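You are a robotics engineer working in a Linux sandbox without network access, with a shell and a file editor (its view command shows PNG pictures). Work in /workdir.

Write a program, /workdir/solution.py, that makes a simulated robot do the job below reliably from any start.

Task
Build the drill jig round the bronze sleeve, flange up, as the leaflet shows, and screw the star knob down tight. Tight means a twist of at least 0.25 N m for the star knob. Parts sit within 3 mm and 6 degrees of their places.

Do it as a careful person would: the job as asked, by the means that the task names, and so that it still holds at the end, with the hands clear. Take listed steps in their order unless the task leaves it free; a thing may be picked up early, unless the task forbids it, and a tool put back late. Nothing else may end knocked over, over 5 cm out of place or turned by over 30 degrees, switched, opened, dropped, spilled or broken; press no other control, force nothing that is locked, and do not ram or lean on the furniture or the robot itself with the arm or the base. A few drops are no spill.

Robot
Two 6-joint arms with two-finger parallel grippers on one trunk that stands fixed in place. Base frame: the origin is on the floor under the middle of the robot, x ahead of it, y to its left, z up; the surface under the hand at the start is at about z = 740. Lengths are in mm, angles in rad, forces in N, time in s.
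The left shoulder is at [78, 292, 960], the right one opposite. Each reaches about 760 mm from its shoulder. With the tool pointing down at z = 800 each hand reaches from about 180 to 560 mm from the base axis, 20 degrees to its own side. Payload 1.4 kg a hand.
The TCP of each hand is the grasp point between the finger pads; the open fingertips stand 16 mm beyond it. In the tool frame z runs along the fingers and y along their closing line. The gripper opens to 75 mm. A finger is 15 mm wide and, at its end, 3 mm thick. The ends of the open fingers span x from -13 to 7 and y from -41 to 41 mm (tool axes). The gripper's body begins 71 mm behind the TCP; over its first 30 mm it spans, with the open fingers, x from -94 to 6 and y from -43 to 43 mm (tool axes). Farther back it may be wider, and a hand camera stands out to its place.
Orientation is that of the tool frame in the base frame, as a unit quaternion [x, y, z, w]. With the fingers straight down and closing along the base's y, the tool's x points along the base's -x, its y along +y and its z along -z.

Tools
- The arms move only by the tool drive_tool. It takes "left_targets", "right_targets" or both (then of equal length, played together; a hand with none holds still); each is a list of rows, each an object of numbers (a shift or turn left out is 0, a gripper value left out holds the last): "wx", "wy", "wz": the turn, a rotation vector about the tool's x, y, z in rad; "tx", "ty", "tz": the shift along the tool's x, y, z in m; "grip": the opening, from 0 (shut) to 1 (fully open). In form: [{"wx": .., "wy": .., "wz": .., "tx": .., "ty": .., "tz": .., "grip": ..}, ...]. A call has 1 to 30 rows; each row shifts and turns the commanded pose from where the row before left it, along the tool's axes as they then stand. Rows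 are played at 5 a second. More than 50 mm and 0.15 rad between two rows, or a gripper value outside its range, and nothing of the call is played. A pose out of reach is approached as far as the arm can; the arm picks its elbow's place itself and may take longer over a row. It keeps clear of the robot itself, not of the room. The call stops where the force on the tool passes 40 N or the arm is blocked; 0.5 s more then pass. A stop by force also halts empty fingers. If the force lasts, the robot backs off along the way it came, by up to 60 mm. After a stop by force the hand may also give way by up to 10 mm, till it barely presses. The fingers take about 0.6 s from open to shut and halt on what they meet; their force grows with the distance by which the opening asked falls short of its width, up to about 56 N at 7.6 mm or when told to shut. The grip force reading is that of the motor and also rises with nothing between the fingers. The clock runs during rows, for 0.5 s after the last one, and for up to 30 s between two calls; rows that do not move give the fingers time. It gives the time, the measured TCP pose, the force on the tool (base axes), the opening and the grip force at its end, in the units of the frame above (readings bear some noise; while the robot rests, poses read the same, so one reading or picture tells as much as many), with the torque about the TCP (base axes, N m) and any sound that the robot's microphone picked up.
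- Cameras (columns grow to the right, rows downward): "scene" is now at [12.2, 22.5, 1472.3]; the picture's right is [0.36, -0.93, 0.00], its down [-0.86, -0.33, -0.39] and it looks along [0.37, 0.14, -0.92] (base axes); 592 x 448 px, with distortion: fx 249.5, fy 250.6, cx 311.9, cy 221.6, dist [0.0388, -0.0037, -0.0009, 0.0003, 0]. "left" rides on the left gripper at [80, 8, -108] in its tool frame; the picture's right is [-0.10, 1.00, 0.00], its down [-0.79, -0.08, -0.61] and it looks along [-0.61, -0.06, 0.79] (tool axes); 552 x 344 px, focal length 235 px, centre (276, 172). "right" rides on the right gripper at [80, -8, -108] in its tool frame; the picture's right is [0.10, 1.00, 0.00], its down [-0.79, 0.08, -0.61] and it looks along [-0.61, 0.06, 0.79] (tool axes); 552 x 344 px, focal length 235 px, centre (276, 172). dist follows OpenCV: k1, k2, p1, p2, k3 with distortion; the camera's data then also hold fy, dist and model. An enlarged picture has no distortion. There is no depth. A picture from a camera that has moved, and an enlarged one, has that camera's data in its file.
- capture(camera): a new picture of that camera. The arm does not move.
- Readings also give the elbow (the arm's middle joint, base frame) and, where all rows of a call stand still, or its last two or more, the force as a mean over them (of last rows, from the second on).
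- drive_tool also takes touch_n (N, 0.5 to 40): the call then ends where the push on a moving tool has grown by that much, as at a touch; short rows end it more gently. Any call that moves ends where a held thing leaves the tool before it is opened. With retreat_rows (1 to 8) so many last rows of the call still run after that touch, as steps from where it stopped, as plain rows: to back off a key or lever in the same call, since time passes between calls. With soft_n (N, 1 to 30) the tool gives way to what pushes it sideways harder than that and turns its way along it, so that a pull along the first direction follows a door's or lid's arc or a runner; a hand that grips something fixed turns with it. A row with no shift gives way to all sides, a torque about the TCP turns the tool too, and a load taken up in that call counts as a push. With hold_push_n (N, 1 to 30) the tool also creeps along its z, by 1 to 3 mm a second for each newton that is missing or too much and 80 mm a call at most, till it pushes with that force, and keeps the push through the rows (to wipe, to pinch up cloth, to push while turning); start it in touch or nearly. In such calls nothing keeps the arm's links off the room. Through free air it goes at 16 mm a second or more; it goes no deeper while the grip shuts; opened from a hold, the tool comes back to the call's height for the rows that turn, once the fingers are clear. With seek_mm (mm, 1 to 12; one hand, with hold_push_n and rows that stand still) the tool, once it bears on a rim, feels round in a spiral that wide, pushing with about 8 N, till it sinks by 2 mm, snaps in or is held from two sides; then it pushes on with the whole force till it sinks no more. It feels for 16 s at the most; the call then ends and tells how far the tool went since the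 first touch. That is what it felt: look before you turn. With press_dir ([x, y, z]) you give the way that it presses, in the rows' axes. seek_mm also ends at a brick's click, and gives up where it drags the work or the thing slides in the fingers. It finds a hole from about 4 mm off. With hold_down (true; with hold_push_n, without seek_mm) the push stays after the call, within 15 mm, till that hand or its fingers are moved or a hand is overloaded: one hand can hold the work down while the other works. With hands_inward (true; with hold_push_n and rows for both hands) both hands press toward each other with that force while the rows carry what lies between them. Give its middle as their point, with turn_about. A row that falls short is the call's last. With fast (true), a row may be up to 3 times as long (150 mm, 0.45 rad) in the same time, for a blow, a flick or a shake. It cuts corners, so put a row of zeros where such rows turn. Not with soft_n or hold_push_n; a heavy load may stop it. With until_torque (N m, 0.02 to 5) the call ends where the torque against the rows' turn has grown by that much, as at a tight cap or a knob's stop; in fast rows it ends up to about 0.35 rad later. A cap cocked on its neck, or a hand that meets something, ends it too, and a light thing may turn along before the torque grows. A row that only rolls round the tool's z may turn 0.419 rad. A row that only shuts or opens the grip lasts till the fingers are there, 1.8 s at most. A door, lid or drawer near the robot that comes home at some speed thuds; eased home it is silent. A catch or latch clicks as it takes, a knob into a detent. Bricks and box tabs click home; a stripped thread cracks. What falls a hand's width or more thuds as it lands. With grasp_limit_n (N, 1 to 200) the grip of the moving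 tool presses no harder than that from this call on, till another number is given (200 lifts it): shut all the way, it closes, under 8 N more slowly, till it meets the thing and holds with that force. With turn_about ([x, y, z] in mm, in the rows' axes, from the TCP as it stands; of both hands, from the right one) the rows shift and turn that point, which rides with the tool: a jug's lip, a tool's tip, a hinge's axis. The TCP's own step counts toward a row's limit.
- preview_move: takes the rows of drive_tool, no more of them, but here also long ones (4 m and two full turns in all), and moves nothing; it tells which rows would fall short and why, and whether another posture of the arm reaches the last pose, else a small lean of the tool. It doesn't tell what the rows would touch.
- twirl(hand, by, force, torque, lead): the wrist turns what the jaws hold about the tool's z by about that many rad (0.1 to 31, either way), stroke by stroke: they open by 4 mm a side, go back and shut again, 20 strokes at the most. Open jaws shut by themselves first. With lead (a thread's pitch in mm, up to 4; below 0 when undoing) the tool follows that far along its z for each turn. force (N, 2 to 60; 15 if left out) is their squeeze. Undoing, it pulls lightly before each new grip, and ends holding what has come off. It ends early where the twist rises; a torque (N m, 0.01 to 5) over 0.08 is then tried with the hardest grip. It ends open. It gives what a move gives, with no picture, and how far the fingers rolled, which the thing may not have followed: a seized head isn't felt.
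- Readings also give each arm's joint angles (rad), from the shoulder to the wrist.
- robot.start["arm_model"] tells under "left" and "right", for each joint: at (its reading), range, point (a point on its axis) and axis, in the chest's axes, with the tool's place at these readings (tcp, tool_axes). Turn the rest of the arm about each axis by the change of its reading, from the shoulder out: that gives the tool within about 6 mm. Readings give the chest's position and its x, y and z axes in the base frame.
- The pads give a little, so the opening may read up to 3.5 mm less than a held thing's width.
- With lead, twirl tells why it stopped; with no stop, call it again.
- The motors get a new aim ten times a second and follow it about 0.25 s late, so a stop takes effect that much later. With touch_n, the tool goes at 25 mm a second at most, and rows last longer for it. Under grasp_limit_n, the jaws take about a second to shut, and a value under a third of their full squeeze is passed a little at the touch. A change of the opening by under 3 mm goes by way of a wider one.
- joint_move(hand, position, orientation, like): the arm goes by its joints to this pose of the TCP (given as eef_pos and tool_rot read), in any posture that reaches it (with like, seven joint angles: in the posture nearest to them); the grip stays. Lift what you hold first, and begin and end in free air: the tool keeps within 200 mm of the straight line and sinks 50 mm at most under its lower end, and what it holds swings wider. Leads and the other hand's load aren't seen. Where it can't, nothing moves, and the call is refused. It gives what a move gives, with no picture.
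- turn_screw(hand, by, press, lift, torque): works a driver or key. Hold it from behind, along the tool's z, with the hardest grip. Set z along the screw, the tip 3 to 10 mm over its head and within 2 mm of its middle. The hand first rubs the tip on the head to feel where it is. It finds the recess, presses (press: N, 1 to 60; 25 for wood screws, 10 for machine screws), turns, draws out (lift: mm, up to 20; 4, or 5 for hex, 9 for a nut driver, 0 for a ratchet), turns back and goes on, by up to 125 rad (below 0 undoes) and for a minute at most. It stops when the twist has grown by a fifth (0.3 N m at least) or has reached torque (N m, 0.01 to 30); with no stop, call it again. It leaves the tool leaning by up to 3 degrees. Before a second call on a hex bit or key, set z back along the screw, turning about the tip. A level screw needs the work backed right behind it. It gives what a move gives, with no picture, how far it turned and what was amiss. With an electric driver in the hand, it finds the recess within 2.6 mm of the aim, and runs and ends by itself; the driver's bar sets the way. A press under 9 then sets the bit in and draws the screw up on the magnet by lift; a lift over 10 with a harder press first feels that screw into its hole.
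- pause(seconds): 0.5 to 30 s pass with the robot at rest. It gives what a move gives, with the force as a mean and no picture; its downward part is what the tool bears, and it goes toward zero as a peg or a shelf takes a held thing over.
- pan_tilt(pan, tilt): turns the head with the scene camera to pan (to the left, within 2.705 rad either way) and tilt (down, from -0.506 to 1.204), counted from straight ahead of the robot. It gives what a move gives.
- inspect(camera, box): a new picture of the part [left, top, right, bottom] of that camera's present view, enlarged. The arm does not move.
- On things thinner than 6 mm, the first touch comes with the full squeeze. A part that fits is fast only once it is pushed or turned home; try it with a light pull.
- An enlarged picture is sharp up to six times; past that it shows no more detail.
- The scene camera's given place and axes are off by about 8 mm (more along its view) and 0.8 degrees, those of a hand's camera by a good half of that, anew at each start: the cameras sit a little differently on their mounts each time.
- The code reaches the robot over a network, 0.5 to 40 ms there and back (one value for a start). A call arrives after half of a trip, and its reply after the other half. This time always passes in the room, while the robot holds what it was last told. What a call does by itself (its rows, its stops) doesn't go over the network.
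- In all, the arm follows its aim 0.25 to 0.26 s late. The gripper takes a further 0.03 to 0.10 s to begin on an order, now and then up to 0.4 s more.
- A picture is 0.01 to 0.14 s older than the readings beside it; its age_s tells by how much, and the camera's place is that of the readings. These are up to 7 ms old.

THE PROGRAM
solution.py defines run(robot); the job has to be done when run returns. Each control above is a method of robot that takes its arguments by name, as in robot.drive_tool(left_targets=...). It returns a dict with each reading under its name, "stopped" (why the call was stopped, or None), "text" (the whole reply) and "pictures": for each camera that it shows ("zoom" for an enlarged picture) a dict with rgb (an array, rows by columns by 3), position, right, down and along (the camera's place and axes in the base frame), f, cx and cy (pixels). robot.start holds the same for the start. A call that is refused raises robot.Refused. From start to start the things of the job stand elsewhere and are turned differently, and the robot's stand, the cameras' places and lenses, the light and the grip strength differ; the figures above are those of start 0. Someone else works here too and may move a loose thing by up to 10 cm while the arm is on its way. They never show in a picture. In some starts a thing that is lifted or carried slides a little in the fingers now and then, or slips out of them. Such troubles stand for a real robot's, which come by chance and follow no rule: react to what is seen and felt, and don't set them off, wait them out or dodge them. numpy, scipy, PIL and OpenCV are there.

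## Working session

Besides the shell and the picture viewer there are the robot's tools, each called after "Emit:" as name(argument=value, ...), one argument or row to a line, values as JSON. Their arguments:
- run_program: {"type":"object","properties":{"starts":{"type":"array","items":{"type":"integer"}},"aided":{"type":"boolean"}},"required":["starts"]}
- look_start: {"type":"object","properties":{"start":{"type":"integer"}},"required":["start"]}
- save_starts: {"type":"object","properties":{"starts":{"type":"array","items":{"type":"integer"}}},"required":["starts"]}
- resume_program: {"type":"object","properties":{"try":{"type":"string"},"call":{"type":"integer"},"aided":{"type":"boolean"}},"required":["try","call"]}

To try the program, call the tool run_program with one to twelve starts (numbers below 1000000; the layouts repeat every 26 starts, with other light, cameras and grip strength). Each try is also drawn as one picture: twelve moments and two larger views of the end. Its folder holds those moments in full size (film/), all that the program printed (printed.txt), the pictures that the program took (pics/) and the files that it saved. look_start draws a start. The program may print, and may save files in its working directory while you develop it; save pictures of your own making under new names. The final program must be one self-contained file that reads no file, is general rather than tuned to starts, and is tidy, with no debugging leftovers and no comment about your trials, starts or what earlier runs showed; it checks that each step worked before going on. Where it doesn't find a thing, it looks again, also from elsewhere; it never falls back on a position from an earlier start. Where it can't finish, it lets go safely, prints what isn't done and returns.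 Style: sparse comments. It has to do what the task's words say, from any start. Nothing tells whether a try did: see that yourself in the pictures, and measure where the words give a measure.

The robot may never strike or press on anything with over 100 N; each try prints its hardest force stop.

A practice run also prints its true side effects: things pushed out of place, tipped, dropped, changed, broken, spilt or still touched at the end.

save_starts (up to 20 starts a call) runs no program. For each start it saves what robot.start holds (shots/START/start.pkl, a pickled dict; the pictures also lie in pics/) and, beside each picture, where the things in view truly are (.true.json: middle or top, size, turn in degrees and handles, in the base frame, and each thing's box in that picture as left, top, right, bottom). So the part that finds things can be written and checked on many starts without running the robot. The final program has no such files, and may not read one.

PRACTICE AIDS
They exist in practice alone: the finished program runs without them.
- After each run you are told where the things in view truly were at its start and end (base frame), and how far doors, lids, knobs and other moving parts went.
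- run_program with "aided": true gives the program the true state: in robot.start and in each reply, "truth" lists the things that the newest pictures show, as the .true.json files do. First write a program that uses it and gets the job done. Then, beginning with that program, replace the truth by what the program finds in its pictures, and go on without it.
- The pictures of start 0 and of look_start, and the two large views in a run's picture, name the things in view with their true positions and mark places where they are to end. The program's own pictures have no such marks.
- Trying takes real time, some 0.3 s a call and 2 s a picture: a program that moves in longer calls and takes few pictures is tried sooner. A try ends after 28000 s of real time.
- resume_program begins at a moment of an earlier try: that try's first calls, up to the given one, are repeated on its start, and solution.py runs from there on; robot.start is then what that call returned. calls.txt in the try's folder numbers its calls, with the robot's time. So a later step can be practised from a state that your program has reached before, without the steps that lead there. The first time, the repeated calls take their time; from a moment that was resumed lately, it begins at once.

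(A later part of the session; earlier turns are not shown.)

```bash
cd /workdir/dev && cat arm.py world.py
```

```text
TABLE = 740.0
MOUNT = {"left": pose(rot([-0.49606, -0.54801, 1.60175]), [79.8, 7.7, -108.3]),
         "right": pose(rot([-0.53347, -0.48423, 1.4158]), [79.8, -7.7, -108.3])}
FRICTION = np.array([5, 13, 13, 9, 8, 7]) * 1e-3
STIFFNESS = np.array([80, 80, 80, 10, 10, 10]) * 1e3
SHAKE = FRICTION * [1, 1, -1, 1, 1, 1]


class Setback(Exception):
    """A step went wrong in a way that calls for a new look and another go."""


def blend(A, B, s):
    return pose(A[:3, :3] @ rot(s * rotvec(A[:3, :3].T @ B[:3, :3])), A[:3, 3] + s * (B[:3, 3] - A[:3, 3]))


def shifted(T, d):
    return pose(T[:3, :3], T[:3, 3] + d)


def steps_between(A, B, step, turn):
    angle = np.linalg.norm(rotvec(A[:3, :3].T @ B[:3, :3]))
    return int(max(1, np.ceil(np.linalg.norm(B[:3, 3] - A[:3, 3]) / step), np.ceil(angle / turn)))


def tremble(path, first, last):
    sizes = np.linspace(first, last, len(path))
    return [q + SHAKE * size * (-1) ** k for k, (q, size) in enumerate(zip(path, sizes))] + path[-1:] * 2


class Arm:
    """One arm. Its methods take and give true poses; `offsets` are what its joint readings lack."""

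    def __init__(self, robot, hand):
        self.robot, self.hand = robot, hand
        self.shoulder = np.array([60.0, 300.0 * SIDE[hand]])
        self.offsets, self.mount = np.zeros(6), MOUNT[hand]
        self.finger_mount, self.sightings = None, []
        self.reply = robot.start
        self.opening, self.load = 75, None
        self.force, self.force_at = np.zeros(3), np.zeros(3)
        self.resync()

    def read_pose(self):
        return pose(Rot.from_quat(self.reply[self.hand + "_tool_rot"]).as_matrix(), self.reply[self.hand + "_eef_pos"])

    def read_joints(self):
        return ik(self.hand, self.read_pose(), stretch=True)

    def resync(self):
        self.order, self.trim, self.force = self.read_pose(), np.zeros(6), np.zeros(3)
        self.aim = self.joints()

    def joints(self):
        return self.read_joints() + self.offsets

    def pose(self):
        return fk(self.hand, self.joints())

    def target(self):
        return fk(self.hand, self.aim)

    def width(self):
        return self.reply[self.hand + "_gripper_width"]

    def solve(self, T, slack=0.02):
        q = ik(self.hand, T)
        if q is None:
            return None
        low, high = np.minimum(q, q - self.offsets), np.maximum(q, q - self.offsets)
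        in_range = np.all(low > Q_LOW + slack) and np.all(high < Q_HIGH - slack)
        return q if in_range and self.trunk_room(q) > 0 else None

    def trunk_room(self, q):
        """How far the hand is from the zone where the robot guards its own frame."""
        P = apply(fk(self.hand, q - self.offsets), hand_shape(75).skin)
        return (P[:, 0] + 0.6 * np.maximum(P[:, 2] - 900, 0)).min() - 170

    def nearest(self, T):
        low, high = Q_LOW + np.maximum(self.offsets, 0), Q_HIGH + np.minimum(self.offsets, 0)
        return np.clip(ik(self.hand, T, stretch=True), low, high)

    def lead(self, q, force):
        """How far the soft joints must be led past q to exert that force at the tool's point force_at."""
        P, axes, T = chain(self.hand, q)
        return np.cross(axes, apply(T, self.force_at) - P) @ force / STIFFNESS

    def play(self, path, opening=None, force=None, **options):
        """Drive through a list of joint angles, one row each, while the exerted force goes over to a new one."""
        if opening is not None:
            self.opening = opening
        forces = np.linspace(self.force, self.force if force is None else force, max(len(path) - 3, 2))
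        self.force = forces[-1]
        orders = []
        for k, q in enumerate(path):
            last = orders[-1] if orders else self.order
            lead = self.lead(q, forces[min(k, len(forces) - 1)])
            goal = fk(self.hand, np.clip(q - self.offsets + self.trim + lead, Q_LOW, Q_HIGH))
            n = steps_between(last, goal, 48, 0.145)
            orders += [blend(last, goal, k / n) for k in range(1, n + 1)]
        for first in range(0, len(orders), 30):
            rows = []
            for T in orders[first:first + 30]:
                D = inv(self.order) @ T
                values = np.r_[rotvec(D[:3, :3]), D[:3, 3] / 1000, self.opening / 75]
                rows.append(dict(zip(("wx", "wy", "wz", "tx", "ty", "tz", "grip"), map(float, values))))
                self.order = T
            self.reply = self.robot.drive_tool(**{self.hand + "_targets": rows}, **options)
            trace(self)  #D
            if self.reply["stopped"] or "out of reach" in self.reply["text"]:
                print("STOP", self.reply["clock"], self.reply["stopped"], [l for l in self.reply["text"].split("\n") if "reach" in l])  #D
                self.resync()
                if self.load and "left the tool" in self.reply["text"]:
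                    raise Setback(f"the {self.load.thing.kind} slipped out")
                return False
        self.aim = path[-1]
        return True

    def line(self, A, B, step):
        n = steps_between(A, B, step, 0.1)
        return [self.nearest(blend(A, B, k / n)) for k in range(1, n + 1)]

    def straight(self, T, step=20.0, **options):
        return self.play(self.line(self.target(), T, step), **options)

    def ease(self, T, step=2.5, size=1.2, force=None):
        """A slow straight move with a tremble that keeps the joints from sticking."""
        path = self.line(self.target(), T, step)
        return self.play(tremble(path + path[-1:] * 4, size, size), force=force)

    def settle(self, T, tip=(0, 0, 0), within=0.6, level=2.0, first=2.4):
        """Come to rest at T, till the point tip of the tool is that near its place sideways and in height."""
        q = self.nearest(T)
        T = fk(self.hand, q)
        path = self.line(self.target(), T, 10) + tremble([q] * int(first * 5), first, 0.5)
        for _ in range(7):
            if not self.play(path):
                return False
            now = self.pose()
            miss = apply(now, tip) - apply(T, tip)
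            turn = np.linalg.norm(rotvec(now[:3, :3].T @ T[:3, :3]))
            if np.hypot(*miss[:2]) < within and abs(miss[2]) < level and turn < 0.015:
                break
            self.trim = np.clip(self.trim + 0.8 * (q - self.joints()), -0.1, 0.1)
            path = tremble([q] * 4, 1.3, 0.9)
        SETTLE.append((_, within, *miss, turn, q[2]))  #D
        return True

    def grip(self, opening, **options):
        return self.play([self.aim] * 4, opening, **options)

    def photo(self, box):
        pic = Picture(self.robot.inspect(camera=self.hand, box=[float(v) for v in box])["pictures"]["zoom"])
        pic.joints, pic.tool = self.read_joints(), self.pose()
        pic.place = pic.tool @ self.mount
        return pic

    def zoom(self, points, margin=12.0):
        """An enlarged picture that holds the points and a margin in mm round them."""
        local = apply(inv(self.pose() @ self.mount), points)
        depth = np.maximum(local[:, 2:], 30.0)
        uv, pad = [276, 172] + 235 * local[:, :2] / depth, 235 * margin / depth
        frame = np.array([552.0, 344.0])
        low, high = np.clip((uv - pad).min(0), 0, frame), np.clip((uv + pad).max(0), 0, frame)
        size = frame * np.clip(((high - low) / frame).max(), 1 / 6, 1)
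        corner = np.clip((low + high - size) / 2, 0, frame - size)
        return self.photo([*corner, *(corner + size)])

    def find_fingers(self):
        """How the camera sits on the gripper, from the open fingers' outlines."""
        pic = self.photo([156, 100, 396, 250])
        pic.place = MOUNT[self.hand]
        fingers = Shape()
        fingers.lines = hand_shape(75).lines
        fits = [fit_shape(pic, fingers, T, [4, 4, 4, 0.004, 0.004, 0.004], reach=10, prior=np.eye(4))
                for _, T in scan(pic, fingers, [pose(p=[0, 0, z]) for z in range(-12, 13, 3)], 14)]
        best = max(fits, key=lambda f: f.support)
        print("fingers", self.hand, round(best.support, 2), best.T[:3, 3])  #D
        if best.support > 0.7:
            self.mount = self.finger_mount = inv(best.T) @ MOUNT[self.hand]
        return best.support > 0.7

    def calibrate(self):
        """Joint offsets that make all sightings show a base that stands still and upright on the table."""
        stands = list({id(s.stand): s.stand for s in self.sightings}.values())

        def mount(x):
            return pose(rot(x[6:9] * 0.005)) @ self.finger_mount

        def misses(x):
            out = [x]
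            for s in self.sightings:
                k = 9 + 3 * [id(p) for p in stands].index(id(s.stand))
                T, mm, rad = s.stand
                base = T @ pose(rz(x[k + 2] * rad), [x[k] * mm, x[k + 1] * mm, 0])
                D = inv(base) @ fk(self.hand, s.joints + x[:6] * 0.035) @ mount(x) @ s.in_camera
                out.append(s.weight @ np.r_[apply(D, 60 * UP) - 60 * UP, rotvec(D[:3, :3])])
            return np.concatenate(out)

        found = least_squares(misses, np.zeros(9 + 3 * len(stands)), loss="soft_l1", f_scale=2.0)
        self.aim = self.aim + found.x[:6] * 0.035 - self.offsets
        self.offsets, self.mount = found.x[:6] * 0.035, mount(found.x)
        return np.abs(found.fun[len(found.x):]).max()


class Sighting:
    def __init__(self, pic, fit, stand):
        self.joints, self.in_camera, self.stand = pic.joints, inv(pic.place) @ fit.T, stand
        cov = 2 * fit.cov + np.diag([0.8, 0.8, 0.8, 0.003, 0.003, 0.003]) ** 2
        self.weight = np.linalg.inv(np.linalg.cholesky(cov))


def clearance(T, opening, points, load=None, floor=-np.inf):
    """Room between the hand at T, with its load (shape, pose in the hand), and the points and a floor."""
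    local = (points - T[:3, 3]) @ T[:3, :3]
    local = local[(local[:, 2] < 160) & (np.abs(local[:, :2]) < 150).all(1)]
    hand = hand_shape(int(opening))
    room = min(hand.distance(local), apply(T, hand.skin)[:, 2].min() - floor)
    if load:
        shape, grasp = load
        room = min(room, shape.distance(apply(inv(grasp), local)), apply(T @ grasp, shape.skin)[:, 2].min() - floor)
    return room


class Bench:
    """The two arms and what they know of the table."""

    def __init__(self, robot):
        self.robot = robot
        self.arms = [Arm(robot, hand) for hand in SIDE]
        self.things, self.hints = [], []
        self.table = self.jig = self.busy = None
        self.done, self.slid, self.anchored, self.trouble = 0, False, False, "too many moves"

    def of_kind(self, kind):
        return [t for t in self.things if t.kind == kind]

    def obstacles(self, *but):
        """Points on all things; one that has gone astray may be anywhere near."""
        around = [np.zeros(3)] + [rz(a)[:, 0] * r for r in (50, 100) for a in np.arange(0, 6.2, np.pi / 4)]
        return np.vstack([np.zeros((0, 3))] + [t.points() + d for t in self.things if t not in but
                                               for d in (around if t.doubt == ASTRAY else around[:1])])

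    def covers(self, pic, arm, *but):
        out = [(t.shape, t.T, 0.5 + t.doubt / 4) for t in self.things if t not in but and t.doubt < ASTRAY]
        if arm.load and arm.load.thing not in but:
            out.append((arm.load.thing.shape, pic.tool @ arm.load.grasp, 1.0))
        return out + [(hand_shape(int(round(arm.width())), False), pic.tool, 1.0)]

    def missing(self):
        kinds = ["base", "holder"] + [step.kind for step in STEPS[self.done:]]
        for thing in self.things:
            if thing.kind in kinds:
                kinds.remove(thing.kind)
        return kinds

    def take_stock(self, pics, **view):
        """Add the missing things that these pictures show."""
        plan = Plan(pics, self.table, **view)
        if self.table is None:
            self.table = plan.table()
        if not self.things:
            self.things = plan.leaflet(self.table) or [t for t in self.hints if t.kind == "leaflet"]
        hands = [Thing("hand", arm.pose(), hand_shape(75)) for arm in self.arms]
        LOG.clear()  #D
        for thing in plan.things(self.table, self.things, self.missing(), self.hints, hands):
            if thing.kind == "base" and self.jig:
                self.jig.T, self.jig.doubt = thing.T, thing.doubt
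            self.jig = self.jig or (thing if thing.kind == "base" else None)
            self.things.append(self.jig if thing.kind == "base" else thing)
        show_stock(self, plan)  #D

    def survey(self, pan=0.1, anew=True):
        """Look over the table with the head's camera."""
        for arm in self.arms:
            self.park(arm)
        if anew:
            self.hints, self.things = [t for t in [self.jig] if t] + [t for t in self.things if t is not self.jig], []
        self.robot.pan_tilt(pan=pan, tilt=1.0)
        whole = Picture(self.robot.capture(camera="scene")["pictures"]["scene"])
        boxes = [[10, 10, *(whole.size - 10)]] if self.table is None else []
        for x in ((160, 480), (460, 820)):
            for y in ((-600, -240), (-260, 70), (50, 380), (360, 720)):
                uv = np.clip(whole.project(box(x, y, [TABLE])), 0, whole.size)
                boxes += [[*uv.min(0), *uv.max(0)]] if np.ptp(uv, axis=0).min() > 20 else []
        self.take_stock([Picture(self.robot.inspect(camera="scene", box=[float(v) for v in b])["pictures"]["zoom"]) for b in boxes])

    def hunt(self, kind):
        """Look for a missing thing again, with the head turned and then with the hands' cameras."""
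        for pan in (0.1, 0.7, -0.5):
            if not self.of_kind(kind):
                self.survey(pan, anew=False)
        for arm in self.arms:
            for bearing, reach in ((-0.6, 520), (0.0, 520), (0.6, 520), (-0.7, 330), (0.3, 330)):
                target = np.r_[arm.shoulder + reach * rz(bearing * SIDE[arm.hand])[:2, 0], TABLE]
                q = next(self.viewpoints(arm, target, (380, 450), 50), None)
                if q is not None and not self.of_kind(kind):
                    self.switch(arm)
                    self.travel(arm, fk(arm.hand, q))
                    pics = [arm.photo([u, v, u + 290, v + 180]) for u in (0, 262) for v in (0, 110)]
                    self.take_stock(pics, low=target[:2] - 300, high=target[:2] + 300)
        if not self.of_kind(kind):
            raise Setback(f"the {kind} is nowhere to be seen")

    def switch(self, arm):
        """Only one arm works over the table at a time."""
        if self.busy not in (None, arm):
            self.park(self.busy)
            for thing in self.things:
                thing.doubt = max(thing.doubt, SCENE_DOUBT)
        self.busy = arm

    def travel(self, arm, goal):
        """Take the hand to goal on the lowest way that keeps clear of everything."""
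        points, end = self.obstacles(), arm.nearest(goal)
        load = arm.load and (arm.load.thing.shape, arm.load.grasp)
        margin = 22.0 if arm.sightings else 45.0
        A, B = arm.target(), fk(arm.hand, end)

        def room(T):
            return clearance(T, max(arm.width(), arm.opening), points, load, TABLE + 12)

        ends = [(T[:3, 3], room(T) - 1.5) for T in (A, B)]
        best = None
        for level in TABLE + np.array([0, 60, 85, 110, 140, 170, 200, 240, 280, 330]):
            up, down = (arm.line(T, shifted(T, UP * max(level - T[2, 3], 0)), 20) for T in (A, B))
            n = max(steps_between(fk(arm.hand, up[-1]), fk(arm.hand, down[-1]), 28, 0.11),
                    int(np.abs(up[-1] - down[-1]).max() / 0.1))
            path = up + list(np.linspace(up[-1], down[-1], n + 1)) + down[::-1] + [end]
            poses = [fk(arm.hand, q) for q in path]
            spare = min(room(T) - min([margin] + [r + 0.15 * np.linalg.norm(T[:3, 3] - p) for p, r in ends])
                        for U, V in zip([A] + poses, poses) for T in (blend(U, V, 0.5), V))
            spare = min(spare, min(map(arm.trunk_room, path)) + 8)
            if best is None or spare > best[0] + 0.5:
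                best = spare, path
            if spare >= 0:
                break
        if best[0] < 0: print("tight travel", round(best[0], 1))  #D
        if not arm.play(best[1]) and arm.reply["stopped"]:
            raise Setback("the hand met something on its way")

    def park(self, arm):
        side = SIDE[arm.hand]
        rest = pose(tool_axes(0.8 * side, 0.1), [215, 520 * side, 1000])
        if np.linalg.norm(arm.target()[:3, 3] - rest[:3, 3]) > 30:
            self.travel(arm, rest)

    def viewpoints(self, arm, target, distances, margin):
        """Joint angles from which the hand's camera sees the target well."""
        points = self.obstacles()
        toward = np.arctan2(*(target[:2] - arm.shoulder)[::-1])
        for distance in distances:
            for lean in np.radians([0, 12, -12, 25, 38]):
                for turn in np.radians([0, 30, -30, 60, -60, 90, -90]):
                    R = tool_axes(toward + turn, lean)
                    T = pose(R, target - R @ (MOUNT[arm.hand][:3, 3] + distance * np.array([-0.42, 0, 0.91])))
                    q = arm.solve(T, 0.08)
                    if q is not None and clearance(T, 75, points, floor=TABLE + 20) > margin:
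                        yield q

    def calibrate(self, arm, base, views=6):
        """Look at the base from several sides to learn how far the arm's readings are off."""
        stand, used, lost, misses = [base.T, 60.0, 0.1], [], False, 0
        for attempt in range(views + 6):
            known = len(arm.sightings) >= 2 and not lost
            options = []
            for distances in ((250, 300), (350, 400), (450, 520), (600, 700)):
                if len(options) < 8 and (known or distances[0] > 300):
                    options += self.viewpoints(arm, apply(base.T, 50 * UP), distances, 25 if known else 50)
            q = max(options, key=lambda q: min([np.linalg.norm((q - u) * [2, 1, 1, 1.5, 1.5, 0.8]) for u in used], default=-abs(q[5])))
            used.append(q)
            self.travel(arm, fk(arm.hand, q))
            if arm.finger_mount is None and not arm.find_fingers():
                continue
            radius = 25 if known else 140
            pic = arm.zoom(base.points(), radius * 0.7)
            covers = self.covers(pic, arm, base)[0 if known else -1:]
            turns, lifts = ((0,), (0,)) if known else ((0, -0.1, 0.1, -0.2, 0.2), (0, -15, 15, -30, 30))
            poses = [base.T @ pose(rz(a), z * UP) for a in turns for z in lifts]
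            fit = search(pic, base.shape, poses, radius, [20, 20, 20, 0.08, 0.08, 0.08], covers, 12, 5)
            keep("cal", pic, base.shape, fit.T, covers)  #D
            lost = fit.support < 0.55
            if lost:
                print("cal lost", fit.support)  #D
                misses += 1
                if misses > 2:
                    break
                continue
            arm.sightings.append(Sighting(pic, fit, stand))
            while arm.calibrate() > 7 and len(arm.sightings) > 1:
                print("dropping a sighting")  #D
                del arm.sightings[[s.stand is stand for s in arm.sightings].index(True)]
            seen = fk(arm.hand, pic.joints + arm.offsets) @ arm.mount @ inv(pic.place) @ fit.T
            base.T = upright(seen)
            print("cal", arm.hand, "%.2f" % fit.support, "worst %.1f" % arm.calibrate(), np.degrees(arm.offsets), seen[:3, 3], np.degrees(seen[:2, 2]))  #D
            if sum(s.stand is stand for s in arm.sightings) >= views:
                return stand
        arm.sightings, base.doubt = [], ASTRAY
        raise Setback("the base was not seen")

    def use(self, arm):
        """Make this the working arm; tells whether it was ready for work."""
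        self.switch(arm)
        if arm.sightings:
            return True
        surveyed = self.jig.T
        stand = self.calibrate(arm, self.jig)
        D = inv(surveyed) @ self.jig.T
        if np.hypot(*D[:2, 3]) > 45 or abs(yaw_of(D)) > 0.1:
            self.survey()
            surveyed = self.jig.T
        stand[:] = surveyed, 7.0, 0.02
        arm.calibrate()
        print("calibrated", np.degrees(arm.offsets))  #D
        self.jig.T, self.jig.doubt = upright(surveyed), SCENE_DOUBT
        return False
```

```bash
cd /workdir/dev && cat plan.py
```

```text
PINCH, NIP = np.array([1.0, 0.0, 7.0]), np.array([1.5, 0.0, 9.5])
BULK = hand_shape(75).skin[hand_shape(75).skin[:, 2] < -30]
LEANS = np.radians([10, 0, -13, 20, 28, 36, 44, 50])
ALL_LEANS = np.radians(np.arange(-178, 180, 4))
KNOB_REACH = 405.0
# lean: of the hand against the part's axis; turn: from the part's own frame, or the fixture's, to the frame as held.
Way = namedtuple("Way", "cost arm lean turn")
Move = namedtuple("Move", "cost thing arm lean turn spot")


def grasp_for(thing, lean):
    """The part's pose in the tool frame; a fallen part is taken with the very fingertips."""
    R = tool_axes(0, lean)
    if not thing.standing():
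        return inv(pose(R, np.clip(thing.shape.height - 8.5, 8.5, 65) * UP - R @ NIP))
    drop = -((np.array([[7, 0, 15], [-3.7, 0, 15]]) - PINCH) @ R.T)[:, 2].min()
    return inv(pose(R, (thing.tips + drop) * UP - R @ PINCH))


def attitude(thing, grasp, tilt):
    """Cost and pose of the held part set on the table as near that tilt as the hand's bulk allows."""
    for miss in (0, 0.05, -0.05, 0.1, -0.1, 0.15, -0.15, 0.2, -0.2) + (0.27, -0.27) * bool(tilt):
        for sense in (1, -1):
            T = resting(thing.shape, np.zeros(2), 0, sense * (tilt + miss))
            if apply(T @ inv(grasp), BULK)[:, 2].min() > TABLE + 5:
                return 10 * abs(miss), T
    return np.inf, None


def cheapest(options):
    return min((o for o in options if o and o[0] < np.inf), key=lambda o: o[0], default=None)


def off_reach(arm, xy, lean):
    """By how many mm a place is outside the range where the arm works best with that lean."""
    return np.maximum(np.abs(np.linalg.norm(xy - arm.shoulder, axis=-1) - 340 - 160 * np.clip(lean, 0, 0.6)) - 50, 0)


def swept(thing, shift):
    """The sides (normal and offset) of the area that a sliding thing passes over."""
    foot = thing.points()[:, :2]
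    return ConvexHull(np.vstack([foot, foot + shift[:2]])).equations


def gap_to(area, points):
    return (points[:, :2] @ area[:, :2].T + area[:, 2]).max(1).min()


class Planner(Bench):
    """Weighs the ways to take, carry and fit the parts."""

    def strain(self, arm, thing, places, grasp, others, fixture=None):
        """The cost of holding a part at each of these poses, infinite if the arm cannot."""
        tools, own, joints = [P @ inv(grasp) for P in places], apply(places[0], thing.shape.skin), []
        floor = TABLE if fixture else own[:, 2].min()
        if apply(tools[0], BULK)[:, 2].min() < floor + 3.5:
            return np.inf
        for T in tools:
            joints.append(arm.solve(T))
            if joints[-1] is None:
                return np.inf
        joints = np.array(joints)
        cost = 5 * max(0, 1.0 - joints[:, 2].min()) + 0.15 * np.abs(joints[:, 5]).max() ** 2
        cost += 6 * max(0, 0.12 - min((joints - Q_LOW).min(), (Q_HIGH - joints).min()))
        opening, others = thing.gape(10), others[others[:, 2] > floor + 2]
        room = min(clearance(T, opening, others) for T in tools)
        if room < 1.5 or clearance(tools[0], opening, own) < 1:
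            return np.inf
        if fixture:
            points = fixture.points()
            high = points[points[:, 2] > places[0][2, 3] + thing.tips - 1]
            tight = min(clearance(T, w, high) for T in tools for w in (thing.width, opening))
            if tight < 3.5 or clearance(tools[0], thing.width, points) < 1.5:
                return np.inf
            eye = apply(inv(fixture.T) @ tools[-1], MOUNT[arm.hand][:3, 3])
            cost += 5 * fixture.shape.hides(eye, apply(inv(fixture.T) @ places[-1], thing.shape.skin[::3]), 1.0).mean()
            cost += 0.4 * max(0, 9 - tight)
        return cost + 0.15 * max(0, 24 - room)

    def nearby(self, xy, *but):
        points = self.obstacles(*but)
        return points[np.hypot(*(points[:, :2] - xy[:2]).T) < 330]

    def best_pick(self, arm, thing, lean, shifts=None, but=()):
        T = thing.level()
        grasp, others = grasp_for(thing, lean), self.nearby(T[:3, 3], thing, *but)
        shifts = [0 * UP, (22 if thing.kind == "pillar" else 8) * UP] if shifts is None else shifts
        ways = [Way(self.strain(arm, thing, [shifted(T @ turn, d) for d in shifts], grasp, others), arm, lean, turn)
                for turn in thing.turns()]
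        return min(ways, key=lambda w: w.cost)

    def best_fit(self, arm, thing, grasp, step, fixture):
        """Cost and turn of the best way to bring a held part to its seat."""
        heights = np.linspace(step.seat, step.entries[0] + 10, 2 + int((step.entries[0] - step.seat) / 40))
        others, T = self.nearby(fixture.T[:3, 3], thing, fixture), fixture.level()
        strokes = (0, -0.5, -1.0, -1.5) if step.kind == "knob" else (0,)
        ways = []
        for yaw in np.arange(0, 6.28, np.pi if step.kind == "plate" else np.pi / 12):
            places = [T @ pose(rz(yaw + a), [step.x, 0, z]) for a in strokes for z in heights]
            cost = self.strain(arm, thing, places, grasp, others, fixture)
            if cost < np.inf and arm.solve(T @ pose(rz(yaw), [step.x, 0, look_height(step)]) @ inv(grasp)) is None:
                cost += 1.5
            ways.append((cost, pose(rz(yaw))))
        return min(ways, key=lambda w: w[0])

    def ways_to_fit(self, thing, step):
        leans = {"knob": [0.0], "pillar": LEANS, "bush": LEANS}.get(step.kind, LEANS[:5])
        if not thing.standing():
            leans = np.radians([44, 50, 58, 62, 68, -28, -34, -42, -48])
        ways, easy = [], 0.55 if step.kind == "pillar" else 0.36
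        for arm in self.arms:
            for lean in leans:
                cost, turn = self.best_fit(arm, thing, grasp_for(thing, lean), step, self.jig)
                cost += abs(lean - 0.15) + 6 * np.clip(lean - easy, 0, 0.5) + 0.5 * (arm is not self.busy) + (not arm.sightings)
                ways += [Way(cost, arm, lean, turn)] if cost < np.inf else []
        return sorted(ways, key=lambda w: w.cost)

    def spots(self, thing, arm, lean, keep_off=None):
        """Free places on the table within the arm's easy reach, each with a rough cost."""
        radius = min(np.hypot(*thing.shape.skin[:, :2].T).max(), 45)
        grid = np.array([(x, y) for x in range(270, 600, 25) for y in range(-550, 560, 25)], float)
        room = cKDTree(self.obstacles(thing)[:, :2]).query(grid)[0] - radius
        rim = np.array([cv2.pointPolygonTest(self.table, tuple(p), True) for p in grid]) - radius
        cost = off_reach(arm, grid, lean) / 50 + np.maximum(70 - room, 0) / 20
        cost += np.maximum(110 - rim, 0) / 40 + np.hypot(*(grid - thing.T[:2, 3]).T) / 500
        return [(c, p) for c, p, r, e in zip(cost, grid, room, rim) if r > 22 and e > 35
                and (keep_off is None or gap_to(keep_off, p[None]) > radius + 45)]

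    def ways_to_place(self, arm, thing, grasp, attitude, spot):
        """Cost and pose of each way to set the held part on a spot."""
        others, ways = self.nearby(spot, thing), []
        for yaw in np.arange(0, 6.28, np.pi / 12):
            T = pose(rz(yaw), [*spot, 0]) @ attitude
            cost = self.strain(arm, thing, [T, shifted(T, 22 * UP)], grasp, others)
            if cost < np.inf and thing.shape.distance(apply(inv(T), others)) > 18:
                ways.append((cost, T))
        return sorted(ways, key=lambda w: w[0])

    def best_ferry(self, thing, arms, sequels, keep_off=None, tilt=0.0):
        """The best move of a part to a spot and a tilt where one of the sequels (ways to go on) can take it."""
        picks, moves = [], []
        for lean in LEANS if thing.standing() else ALL_LEANS:
            askew, T = attitude(thing, grasp_for(thing, lean), tilt)
            for arm in arms if T is not None else ():
                way = self.best_pick(arm, thing, lean)
                slant = np.arccos(-(T @ inv(grasp_for(thing, lean)))[2, 2])
                picks.append((way.cost + askew + abs(slant - 0.15) + (not arm.sightings), way, T, slant))
        picks.sort(key=lambda p: p[0])
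        best_of_each = [p for arm in arms for p in [p for p in picks if p[1].arm is arm and p[0] < np.inf][:2]]
        for picking, pick, held, slant in best_of_each:
            def rough(spot):
                return spot[0] + min((w.cost + off_reach(w.arm, spot[1], w.lean) / 40 for w in sequels), default=0)

            for cost, spot in sorted(self.spots(thing, pick.arm, slant, keep_off), key=rough)[:6]:
                ways = self.ways_to_place(pick.arm, thing, grasp_for(thing, pick.lean), held, spot)
                for placing, T in ways[:10 if tilt or thing.kind == "plate" else 1]:
                    after = Thing(thing.kind, settled(thing.shape, T, tilt))
                    then = min((w.cost + self.best_pick(w.arm, after, w.lean, but=[thing]).cost for w in sequels[:4]), default=0)
                    moves.append(Move(3 + picking + 0.5 * cost + placing + then, thing, pick.arm, pick.lean, pick.turn, T))
        return cheapest(moves)

    def best_laying(self, thing, arms, keep_off=None):
        """The best move that leaves a fallen part lying so that it can be stood up next."""
        moves = []
        for tilt in [a for a in LOOKS[thing.kind].tilts if a < np.pi]:
            sequels = [Way(0, arm, lean, None) for arm in self.arms for lean in (tilt - 0.56, 0.84 - tilt)]
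            moves.append(self.best_ferry(thing, arms, sequels, keep_off, tilt))
        return cheapest(moves)

    def best_move(self, step, thing, arms):
        """Straight to the jig if that is easy enough, else by way of a spot where the part can be taken anew."""
        if not thing.standing() and step.kind != "pillar":
            ways = self.ways_to_fit(Thing(thing.kind, upright(thing.T)), step)
            return self.best_ferry(thing, arms, ways) or self.best_laying(thing, arms)
        ways = self.ways_to_fit(thing, step)
        move = cheapest(Move(w.cost + self.best_pick(w.arm, thing, w.lean).cost, thing, w.arm, w.lean, w.turn, None)
                        for w in ways if w.arm in arms)
        if not ways or (move and move.cost < 4 + ways[0].cost) or (step.kind == "pillar" and thing.standing()):
            return move
        if not thing.standing():
            ways = [w for w in ways if w.lean > 1.0 or w.lean < -0.7]
        return cheapest([move, ways and self.best_ferry(thing, arms, ways, tilt=np.pi / 2 * (not thing.standing()))])

    def best_clearing(self, thing, arms, area):
        return self.best_ferry(thing, arms, [], area) or (not thing.standing() and self.best_laying(thing, arms, area))

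    def blockers(self, thing, shift):
        here, area = swept(thing, 0 * UP), swept(thing, shift)
        return [t for t in self.things if t is not thing and gap_to(area, t.points()) < min(18, gap_to(here, t.points()) - 2)]

    def pillars_fit(self, limit):
        """Whether an arm can take each pillar straight to its hole, since they cannot be stood on the table."""
        pillars = [t for t in self.of_kind("pillar") if t.standing()]
        pillars.sort(key=lambda t: -min(np.hypot(*(t.T[:2, 3] - arm.shoulder)) for arm in self.arms))
        shape, moves = self.jig.shape, []
        for count, step in enumerate(STEPS):
            if pillars and step.kind == "pillar" and count >= self.done:
                self.jig.shape = built(count)
                moves.append(self.best_move(step, pillars[0], self.arms))
        self.jig.shape = shape
        return all(move and move.cost < limit for move in moves)

    def jig_in_reach(self):
        slack = 25 * (self.slid or self.done > 0)
        reach = min(np.hypot(*(self.jig.T[:2, 3] - arm.shoulder)) for arm in self.arms)
        return 230 - slack < reach < KNOB_REACH + slack and self.jig.T[0, 3] > 275 - slack and self.pillars_fit(10 + slack)

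    def best_slide(self):
        """Where to slide the jig: the shift, the way to hold it and the things that are in the way."""
        jig, start, options = self.jig, self.jig.T, []
        corners = apply(start, box((-80, 80), (-45, 45), [0]))
        for x in range(300, 480, 20):
            for y in range(-400, 401, 20):
                shift = np.array([x - start[0, 3], y - start[1, 3], 0])
                near, far = sorted(np.hypot(*([x, y] - arm.shoulder)) for arm in self.arms)
                if not 280 < near < KNOB_REACH - 20 or not 15 < np.linalg.norm(shift) < 400:
                    continue
                rim = min(cv2.pointPolygonTest(self.table, (p[0], p[1]), True) for p in corners + shift)
                blockers = self.blockers(jig, shift)
                if rim > 20 and not any(t.kind in ("holder", "pillar", "leaflet") for t in blockers):
                    room = gap_to(swept(Thing("base", shifted(start, shift)), 0 * UP), self.obstacles(jig, *blockers))
                    cost = np.linalg.norm(shift) / 100 + 2.5 * len(blockers) + max(near - 350, 0) / 40 + max(far - 540, 0) / 100
                    options.append((cost + max(35 - room, 0) / 15, shift, blockers))
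        tried = []
        for _, shift, blockers in sorted(options, key=lambda o: o[0]):
            if len(tried) > 12 or any(np.linalg.norm(shift - other) < 35 for other in tried):
                continue
            tried.append(shift)
            shifts = np.linspace(0 * UP, shift, 2 + int(np.linalg.norm(shift) / 60))
            way = cheapest(w._replace(cost=w.cost + abs(w.lean - 0.15) + (not arm.sightings)) for arm in self.arms
                           for lean in LEANS for w in [self.best_pick(arm, jig, lean, shifts, blockers)])
            jig.T, things = shifted(start, shift), self.things
            self.things = [t for t in things if t not in blockers]
            fits = way and self.pillars_fit(10)
            jig.T, self.things = start, things
            if fits:
                return shift, way, blockers
        return None
```

```bash
cd /workdir/dev && sed -n 1,330p job.py
```

```text
TIGHT = 0.55


class Load:
    """A held part and its pose in the hand."""

    def __init__(self, thing, grasp):
        self.thing, self.grasp = thing, grasp

    def tool(self, T):
        return T @ inv(self.grasp)

    def squared(self):
        """The grasp with the part turned about its own axis till its y axis lies along the closing line."""
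        return self.grasp @ pose(rz(np.arctan2(-self.grasp[1, 0], self.grasp[1, 1])))


def swivelled(T, angle, about):
    return pose(rz(angle), about - rz(angle) @ about) @ T


class Handler(Planner):
    """Takes, carries and stands things."""

    def sight(self, arm, thing, radius):
        """The best fit of a thing within radius of its supposed place, in the hand's camera."""
        pic = arm.zoom(thing.points(), 0.8 * radius + 4)
        covers, rough = self.covers(pic, arm, thing), radius > 10
        T, give = (thing.T, 0.05) if thing.lying() else (thing.level(), 0.008)
        turns = (0, -0.2, 0.2, -0.4, 0.4) if thing.lying() else SWIVELS.get(thing.kind, (0,))
        poses = [shifted(swivelled(T, a, thing.middle()), z * UP) for a in turns for z in (0, -8, 8)]
        spread = [radius, radius, min(radius / 2, 5), give, give, 0.2 if len(turns) > 1 else 1e-4]
        fit = search(pic, thing.shape, poses if rough else poses[:1], radius, spread, covers, 10, slack=0.006)
        if rough and LOOKS[thing.kind].tilts and fit.support < (0.6 if thing.standing() else 0.8):
            xy, levels = thing.middle()[:2], thing.points()[:, 2].min() + np.array([0, -9, 9, 20])
            poses = [resting(thing.shape, xy, a, level=z) for z in levels for a in SWIVELS.get(thing.kind, (0,))]
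            other = max(search(pic, thing.shape, poses, radius, [radius, radius, 5, 0.008, 0.008, 0.2], covers, 10, slack=0.004),
                        fallen_fit(pic, thing.kind, xy, levels, radius, covers), key=lambda f: f.support * (f.seen > 25))
            print("  other state %.2f / %.2f" % (other.support, fit.support), other.seen, other.T[:3, 2])  #D
            fit = other if other.support > max(fit.support + 0.06, 0.58) else fit
        keep("locate " + thing.kind, pic, thing.shape, fit.T, covers)  #D
        print("  locate", thing.kind, "%.2f" % fit.support, fit.seen, fit.T[:3, 3], fit.T[:3, 3] - thing.T[:3, 3], "" if fit.T[2, 2] > .95 else fit.T[:3, 2])  #D
        return fit if fit.support >= 0.5 and fit.seen >= 25 else None

    def locate(self, arm, thing, radius):
        """Put a thing's place right; gives how far it was off."""
        fit = self.sight(arm, thing, radius)
        if fit is None:
            thing.doubt = ASTRAY
            raise Setback(f"the {thing.kind} is not where it was")
        middle = apply(fit.T, UP * thing.shape.height / 2)
        twin = min(self.of_kind(thing.kind), key=lambda t: np.linalg.norm(t.middle() - middle))
        error = middle - twin.middle()
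        twin.T, thing.T, thing.doubt = thing.T, fit.T, 3.0
        return error

    def regard(self, arm, thing, lean):
        """Bring the open hand near a thing and find it; what was surveyed with it is off by as much."""
        tool = thing.level() @ self.best_pick(arm, thing, lean).turn @ inv(grasp_for(thing, lean))
        back = 50 + thing.points()[:, 2].max() - apply(tool, 15 * UP)[2]
        arm.opening = 75
        self.travel(arm, shifted(tool, -back * unit(tool[:3, 2] - 0.5 * UP)))
        steady = thing.doubt >= SCENE_DOUBT and thing.standing()
        error = self.locate(arm, thing, 12 + 2 * thing.doubt) * [1, 1, 0]
        for other in self.things:
            if steady and other.doubt >= SCENE_DOUBT and np.linalg.norm(error) < 25:
                other.T = shifted(other.T, error)

    def close_in(self, arm, thing, way):
        """Bring the open fingers round a thing; tells whether it stayed in sight and in its place."""
        grasp = grasp_for(thing, way.lean)

        def tool(z=0.0):
            return shifted(thing.level() @ way.turn, z * UP) @ inv(grasp)

        def in_place(radius):
            fit = self.sight(arm, thing, radius)
            thing.T, thing.doubt = (fit.T, 3.0) if fit else (thing.T, SCENE_DOUBT - 1)
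            return fit is not None

        over = min(thing.points()[:, 2].max() - apply(tool(), 15 * UP)[2], 42) + 10
        others = self.nearby(thing.T[:3, 3], thing)
        others = others[others[:, 2] > thing.points()[:, 2].min() + 2]
        arm.opening = thing.gape(next((spare for spare in (22, 16) if clearance(tool(), thing.gape(spare), others) > 6), 10))
        self.travel(arm, tool(over))
        arm.settle(tool(over), PINCH, 2.0, 4.0)
        if not in_place(6):
            return False
        arm.settle(tool(9), PINCH, 1.5, 3.0, first=1.4)
        if not thing.standing() and not in_place(4):
            return False
        for _ in range(3):
            arm.settle(tool(), PINCH, 0.9, 1.5, first=1.2)
            if not in_place(4):
                self.withdraw(arm, over)
                return False
            miss = apply(arm.pose(), PINCH) - apply(tool(), PINCH)
            print("  at grasp", miss)  #D
            if np.linalg.norm(miss) < 2.0:
                break
        return True

    def take_hold(self, arm, thing, way):
        """Shut the fingers on a thing; gives its pose in the hand."""
        place = thing.T if thing.kind == "knob" and thing.lying() else thing.level()
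        grasp, opening = inv(arm.pose()) @ place @ way.turn, arm.opening
        grasp[1, 3] -= apply(grasp, UP * thing.shape.height / 2)[1]
        arm.grip(thing.gape(5))
        arm.grip(0, grasp_limit_n=200)
        print("  width", arm.width(), arm.reply[arm.hand + "_finger_force"])  #D
        if not thing.width - 5 < arm.width() < thing.gape(3):
            arm.grip(opening)
            self.withdraw(arm, 30)
            raise Setback(f"the fingers missed the {thing.kind}")
        return grasp

    def check_hold(self, arm):
        if arm.width() < arm.load.thing.width - 6:
            raise Setback(f"the {arm.load.thing.kind} slipped out")

    def view_load(self, arm):
        """See how the held part sits in the hand."""
        self.check_hold(arm)
        thing, grasp = arm.load.thing, arm.load.grasp
        pic = arm.zoom(apply(arm.pose() @ grasp, thing.shape.skin), 7)
        covers, T, axes = self.covers(pic, arm, thing), pic.tool @ grasp, pic.tool[:3, :3]
        spread = [4, 1, 4, 0.015, 0.1, 0.02 if thing.standing() else 0.05]
        fit = fit_shape(pic, thing.shape, T, spread, covers, 14, axes=axes)
        if fit.support < 0.65:
            swung = [pic.tool @ nudge(np.eye(4), np.array([0, 0, z, 0, a, 0]), PINCH) @ grasp @ pose(rz(spin))
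                     for a in (-0.6, -0.45, -0.3, -0.15, 0, 0.15, 0.3, 0.45, 0.6) for z in (-4, 0, 4, 8)
                     for spin in (SWIVELS["knob"] if thing.kind == "knob" and thing.lying() else (0,))]
            fit = max([fit] + [fit_shape(pic, thing.shape, U, spread, covers, 10, axes=axes)
                               for _, U in scan(pic, thing.shape, swung, 9, covers, 5)], key=lambda f: f.support)
        keep("load " + thing.kind, pic, thing.shape, fit.T, covers)  #D
        D = inv(T) @ fit.T  #D
        print("  load %.2f" % fit.support, fit.seen, D[:3, 3], np.degrees(rotvec(D[:3, :3])), arm.width())  #D
        if fit.support > 0.4:
            arm.load.grasp = inv(pic.tool) @ fit.T

    def lift(self, arm, thing, way):
        """Take a part and lift it clear."""
        arm.load = Load(thing, self.take_hold(arm, thing, way))
        self.things.remove(thing)
        start = arm.pose()
        arm.force_at = apply(arm.load.grasp, UP * thing.shape.height / 2)
        arm.ease(shifted(start, 3 * UP), 1.0, force=WEIGHTS[thing.kind] * UP)
        if thing.kind == "pillar" and thing.standing():
            arm.ease(shifted(start, 22 * UP), 1.5)
        clear = fk(arm.hand, arm.nearest(shifted(start, 42 * UP)))
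        arm.straight(clear, 8)
        self.check_hold(arm)
        arm.settle(clear, PINCH, 3.0, 4.0, first=1.5)
        self.view_load(arm)

    def let_go(self, arm, thing):
        """Take the strain off the arm and open the fingers a little."""
        arm.play([arm.joints()] * 5, force=np.zeros(3))
        arm.load = None
        arm.grip(thing.gape(9))

    def withdraw(self, arm, rise=25.0):
        arm.ease(shifted(arm.target(), rise * UP), 4.0)

    def resting_place(self, arm, wish):
        """The tilt and pose at which the part, as it is now held, can be set down; like wish if that is given."""
        thing, grasp = arm.load.thing, arm.load.squared()
        tilts = [a for a in (0.0,) * (thing.kind != "pillar") + LOOKS[thing.kind].tilts if a < np.pi]
        for tilt in sorted(tilts, key=lambda a: a if wish is None else abs(a - np.arccos(min(wish[2, 2], 1)))):
            held = attitude(thing, grasp, tilt)[1]
            if held is None:
                continue
            if wish is not None:
                ways = self.ways_to_place(arm, thing, grasp, held, apply(wish, UP * thing.shape.height / 2)[:2])
                if ways:
                    return tilt, min(ways, key=lambda w: w[0] + 8 * np.linalg.norm(rotvec(w[1][:3, :3].T @ wish[:3, :3])))[1]
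            spots = sorted(self.spots(thing, arm, np.arccos(-(held @ inv(grasp))[2, 2])), key=lambda s: s[0])[:12]
            best = cheapest((cost + rough, T) for rough, xy in spots for cost, T in self.ways_to_place(arm, thing, grasp, held, xy)[:1])
            if best:
                return tilt, best[1]
        raise Setback(f"there is no room to put the {thing.kind} down")

    def put_down(self, arm, wish=None):
        """Set the held part on the table."""
        load, thing = arm.load, arm.load.thing
        for _ in range(3):
            grasp = load.squared()
            tilt, spot = self.resting_place(arm, wish)
            self.travel(arm, shifted(spot, 28 * UP) @ inv(grasp))
            arm.settle(shifted(spot, 28 * UP) @ inv(grasp), PINCH, 3.0, 4.0)
            self.view_load(arm)
            if np.linalg.norm(rotvec(grasp[:3, :3].T @ load.squared()[:3, :3])) < 0.06:
                break
        height = np.inf
        for depth in (12, 3, -5, -13, -21, -29):
            arm.ease(shifted(spot, depth * UP) @ inv(load.squared()), 2.0, force=(WEIGHTS[thing.kind] - 1.5) * UP)
            self.check_hold(arm)
            before, height = height, apply(arm.pose() @ load.grasp, thing.shape.skin)[:, 2].min()
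            print("  down", depth, height - TABLE)  #D
            if before - height < 2.5:
                break
        else:
            raise Setback("the table was not felt")
        arm.ease(arm.pose(), force=-0.5 * UP)
        thing.T, thing.doubt = settled(thing.shape, arm.pose() @ (load.squared() if tilt else load.grasp), tilt), 3.0
        self.let_go(arm, thing)
        self.things.append(thing)
        self.withdraw(arm, thing.points()[:, 2].max() + 15 - apply(arm.pose(), 15 * UP)[2])
        self.locate(arm, thing, 8 if spot[2, 2] > 0.999 else 25)

    def slide(self, arm, way, shift):
        """Draw the jig over the table, taking part of its weight as long as the fingers hold the base itself."""
        jig = self.jig
        grasp = self.take_hold(arm, jig, way)
        start, relief = arm.pose(), 11.0 * (self.done < 2)
        arm.force_at, pull = PINCH, 0.3 * (WEIGHTS["base"] - relief) * unit(shift)
        arm.ease(start, force=relief * UP)
        for share in np.linspace(0, 1, 2 + int(np.linalg.norm(shift) / 25))[1:]:
            goal = shifted(start, share * shift)
            moved = arm.ease(goal, 3.0, force=relief * UP + pull)
            lag = apply(goal, PINCH) - apply(arm.pose(), PINCH)
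            print("  slide", lag, pull, np.degrees(rotvec(arm.pose()[:3, :3] @ goal[:3, :3].T)), arm.width(), arm.reply[arm.hand + "_contact_force"])  #D
            pull = pull + 0.2 * lag * [1, 1, 0]
            if not moved or np.linalg.norm(pull) > 25 or arm.width() < jig.width - 6:
                break
        jig.T, jig.doubt = upright(arm.pose() @ grasp @ inv(way.turn), jig.T[2, 3]), 6.0
        self.slid = True
        arm.ease(arm.pose(), force=np.zeros(3))
        self.let_go(arm, jig)
        arm.grip(jig.gape(22))
        self.withdraw(arm, STUD_TOP + 15 - jig.tips)
        self.locate(arm, jig, 15)


class Fitting:
    """Brings a held part to its seat on a fixture."""

    def __init__(self, job, arm, step, fixture, turn):
        self.job, self.arm, self.step, self.fixture, self.yaw = job, arm, step, fixture, yaw_of(turn)
        self.load, self.thing = arm.load, arm.load.thing
        self.weight, self.begun = WEIGHTS[step.kind], False

    def place(self, z, dx=0.0, dy=0.0):
        return self.fixture.T @ pose(rz(self.yaw), [self.step.x, 0, 0]) @ pose(p=[dx, dy, z])

    def tool(self, z, dx=0.0, dy=0.0):
        return self.load.tool(self.place(z, dx, dy))

    def part(self):
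        """The part's pose over its hole or pin."""
        return inv(self.place(0)) @ self.arm.pose() @ self.load.grasp

    def view_fixture(self, *hiding):
        fixture, arm, rough = self.fixture, self.arm, self.fixture.doubt > 2
        pic = arm.zoom(fixture.points(), 4 + fixture.doubt)
        covers, T = self.job.covers(pic, arm, fixture) + list(hiding), fixture.level()
        if not rough and len(visible_edges(pic, fixture.shape, T, covers, 4.0)[0]) < 150:
            return pic
        fit = Fit(T, 0.0, 0, None) if rough else fit_shape(pic, fixture.shape, T, [2, 2, 2, 0.006, 0.006, 0.02], covers, 8)
        for radius, turns, lifts in ((8 + 2 * fixture.doubt, (0,), (0, -5, 5)), (40, (0, -0.1, 0.1), (0, -8, 8, -16, 16))):
            if fit.support < 0.45:
                poses = [T @ pose(rz(a), z * UP) for a in turns for z in lifts]
                fit = search(pic, fixture.shape, poses, radius, [6, 6, 4, 0.006, 0.006, 0.04], covers, 8)
        keep("jig", pic, fixture.shape, fit.T, covers)  #D
        print("  jig %.2f" % fit.support, fit.seen, fit.T[:3, 3] - fixture.T[:3, 3], np.degrees(fit.T[:2, 2]))  #D
        if fit.support < 0.45 or fit.seen < 30:
            fixture.doubt = ASTRAY
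            raise Setback(f"the {fixture.kind} is not where it was")
        fixture.T, fixture.doubt = fit.T, 2.0
        return pic

    def look(self, at_load):
        self.job.check_hold(self.arm)
        if at_load:
            self.job.view_load(self.arm)
        self.view_fixture()
        print("  part at", self.part()[:3, 3], np.degrees(rotvec(self.part()[:3, :3])))  #D
        return self.part()

    def hover(self, z, dy, within, at_load):
        for _ in range(3):
            self.arm.settle(self.tool(z, 0, dy), self.load.grasp[:3, 3], 0.6 * within, first=1.3)
            D, at_load = self.look(at_load), False
            if np.hypot(D[0, 3], D[1, 3] - dy) < within and np.linalg.norm(rotvec(D[:3, :3])) < 0.017:
                break

    def approach(self):
        """Come to rest over the fixture; a plate stays to one side, where it does not hide the pins."""
        arm, aside, height = self.arm, 0, look_height(self.step)
        if self.step.kind == "plate":
            aside = min((-1, 1), key=lambda k: abs(np.linalg.norm(self.tool(0, 0, 60 * k)[:2, 3] - arm.shoulder) - 330))
        over = next((T for dy in (70, 55) for T in [self.tool(height, 0, dy * aside)] if arm.solve(T) is not None),
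                    self.tool(height, 0, 42 * aside))
        self.fixture.doubt = max(self.fixture.doubt, 4.0)
        self.job.travel(arm, over)
        arm.settle(over, self.load.grasp[:3, 3], 3.0, 4.0)
        self.look(True)
        return aside

    def enter(self, entry, aside):
        """Get past a height where a hole has to meet a pin."""
        arm = self.arm
        within = 2.0 if entry == STUD_TOP and self.step.kind in ("ring", "sleeve") else 1.0

        def entered():
            print("  pushed", self.part()[:3, 3] - entry * UP, arm.reply[arm.hand + "_contact_force"])  #D
            self.job.check_hold(arm)
            return self.part()[2, 3] < entry - 4.5

        for attempt in range(4):
            far = self.part()[2, 3] > entry + 25
            if far:
                arm.ease(self.tool(entry + 10), 4.0, force=self.weight * UP)
            if aside:
                self.hover(entry + 9, 30 * aside, 3.0, attempt > 0)
            self.hover(entry + 4.5, 0, within, attempt > 0 or far)
            arm.settle(self.tool(entry - 1), self.load.grasp[:3, 3], 0.8 * within, 2.5, first=1.2)
            arm.ease(self.tool(entry - 6), 0.9, force=(self.weight - 3 - attempt) * UP)
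            if entered():
                return
            miss = np.clip(self.look(True)[:2, 3], -3, 3)
            if entered():
                return
            turn = np.linspace(0, 8 * np.pi, 48)
            spiral = np.minimum(turn / 3.5, 5.0)[:, None] * np.c_[np.cos(turn), np.sin(turn)] - miss
            spiral *= np.minimum(turn[::-1] / 2, 1)[:, None]
            arm.play(tremble([arm.nearest(self.tool(entry - 6, *d)) for d in spiral], 1.0, 1.0))
            if entered():
```

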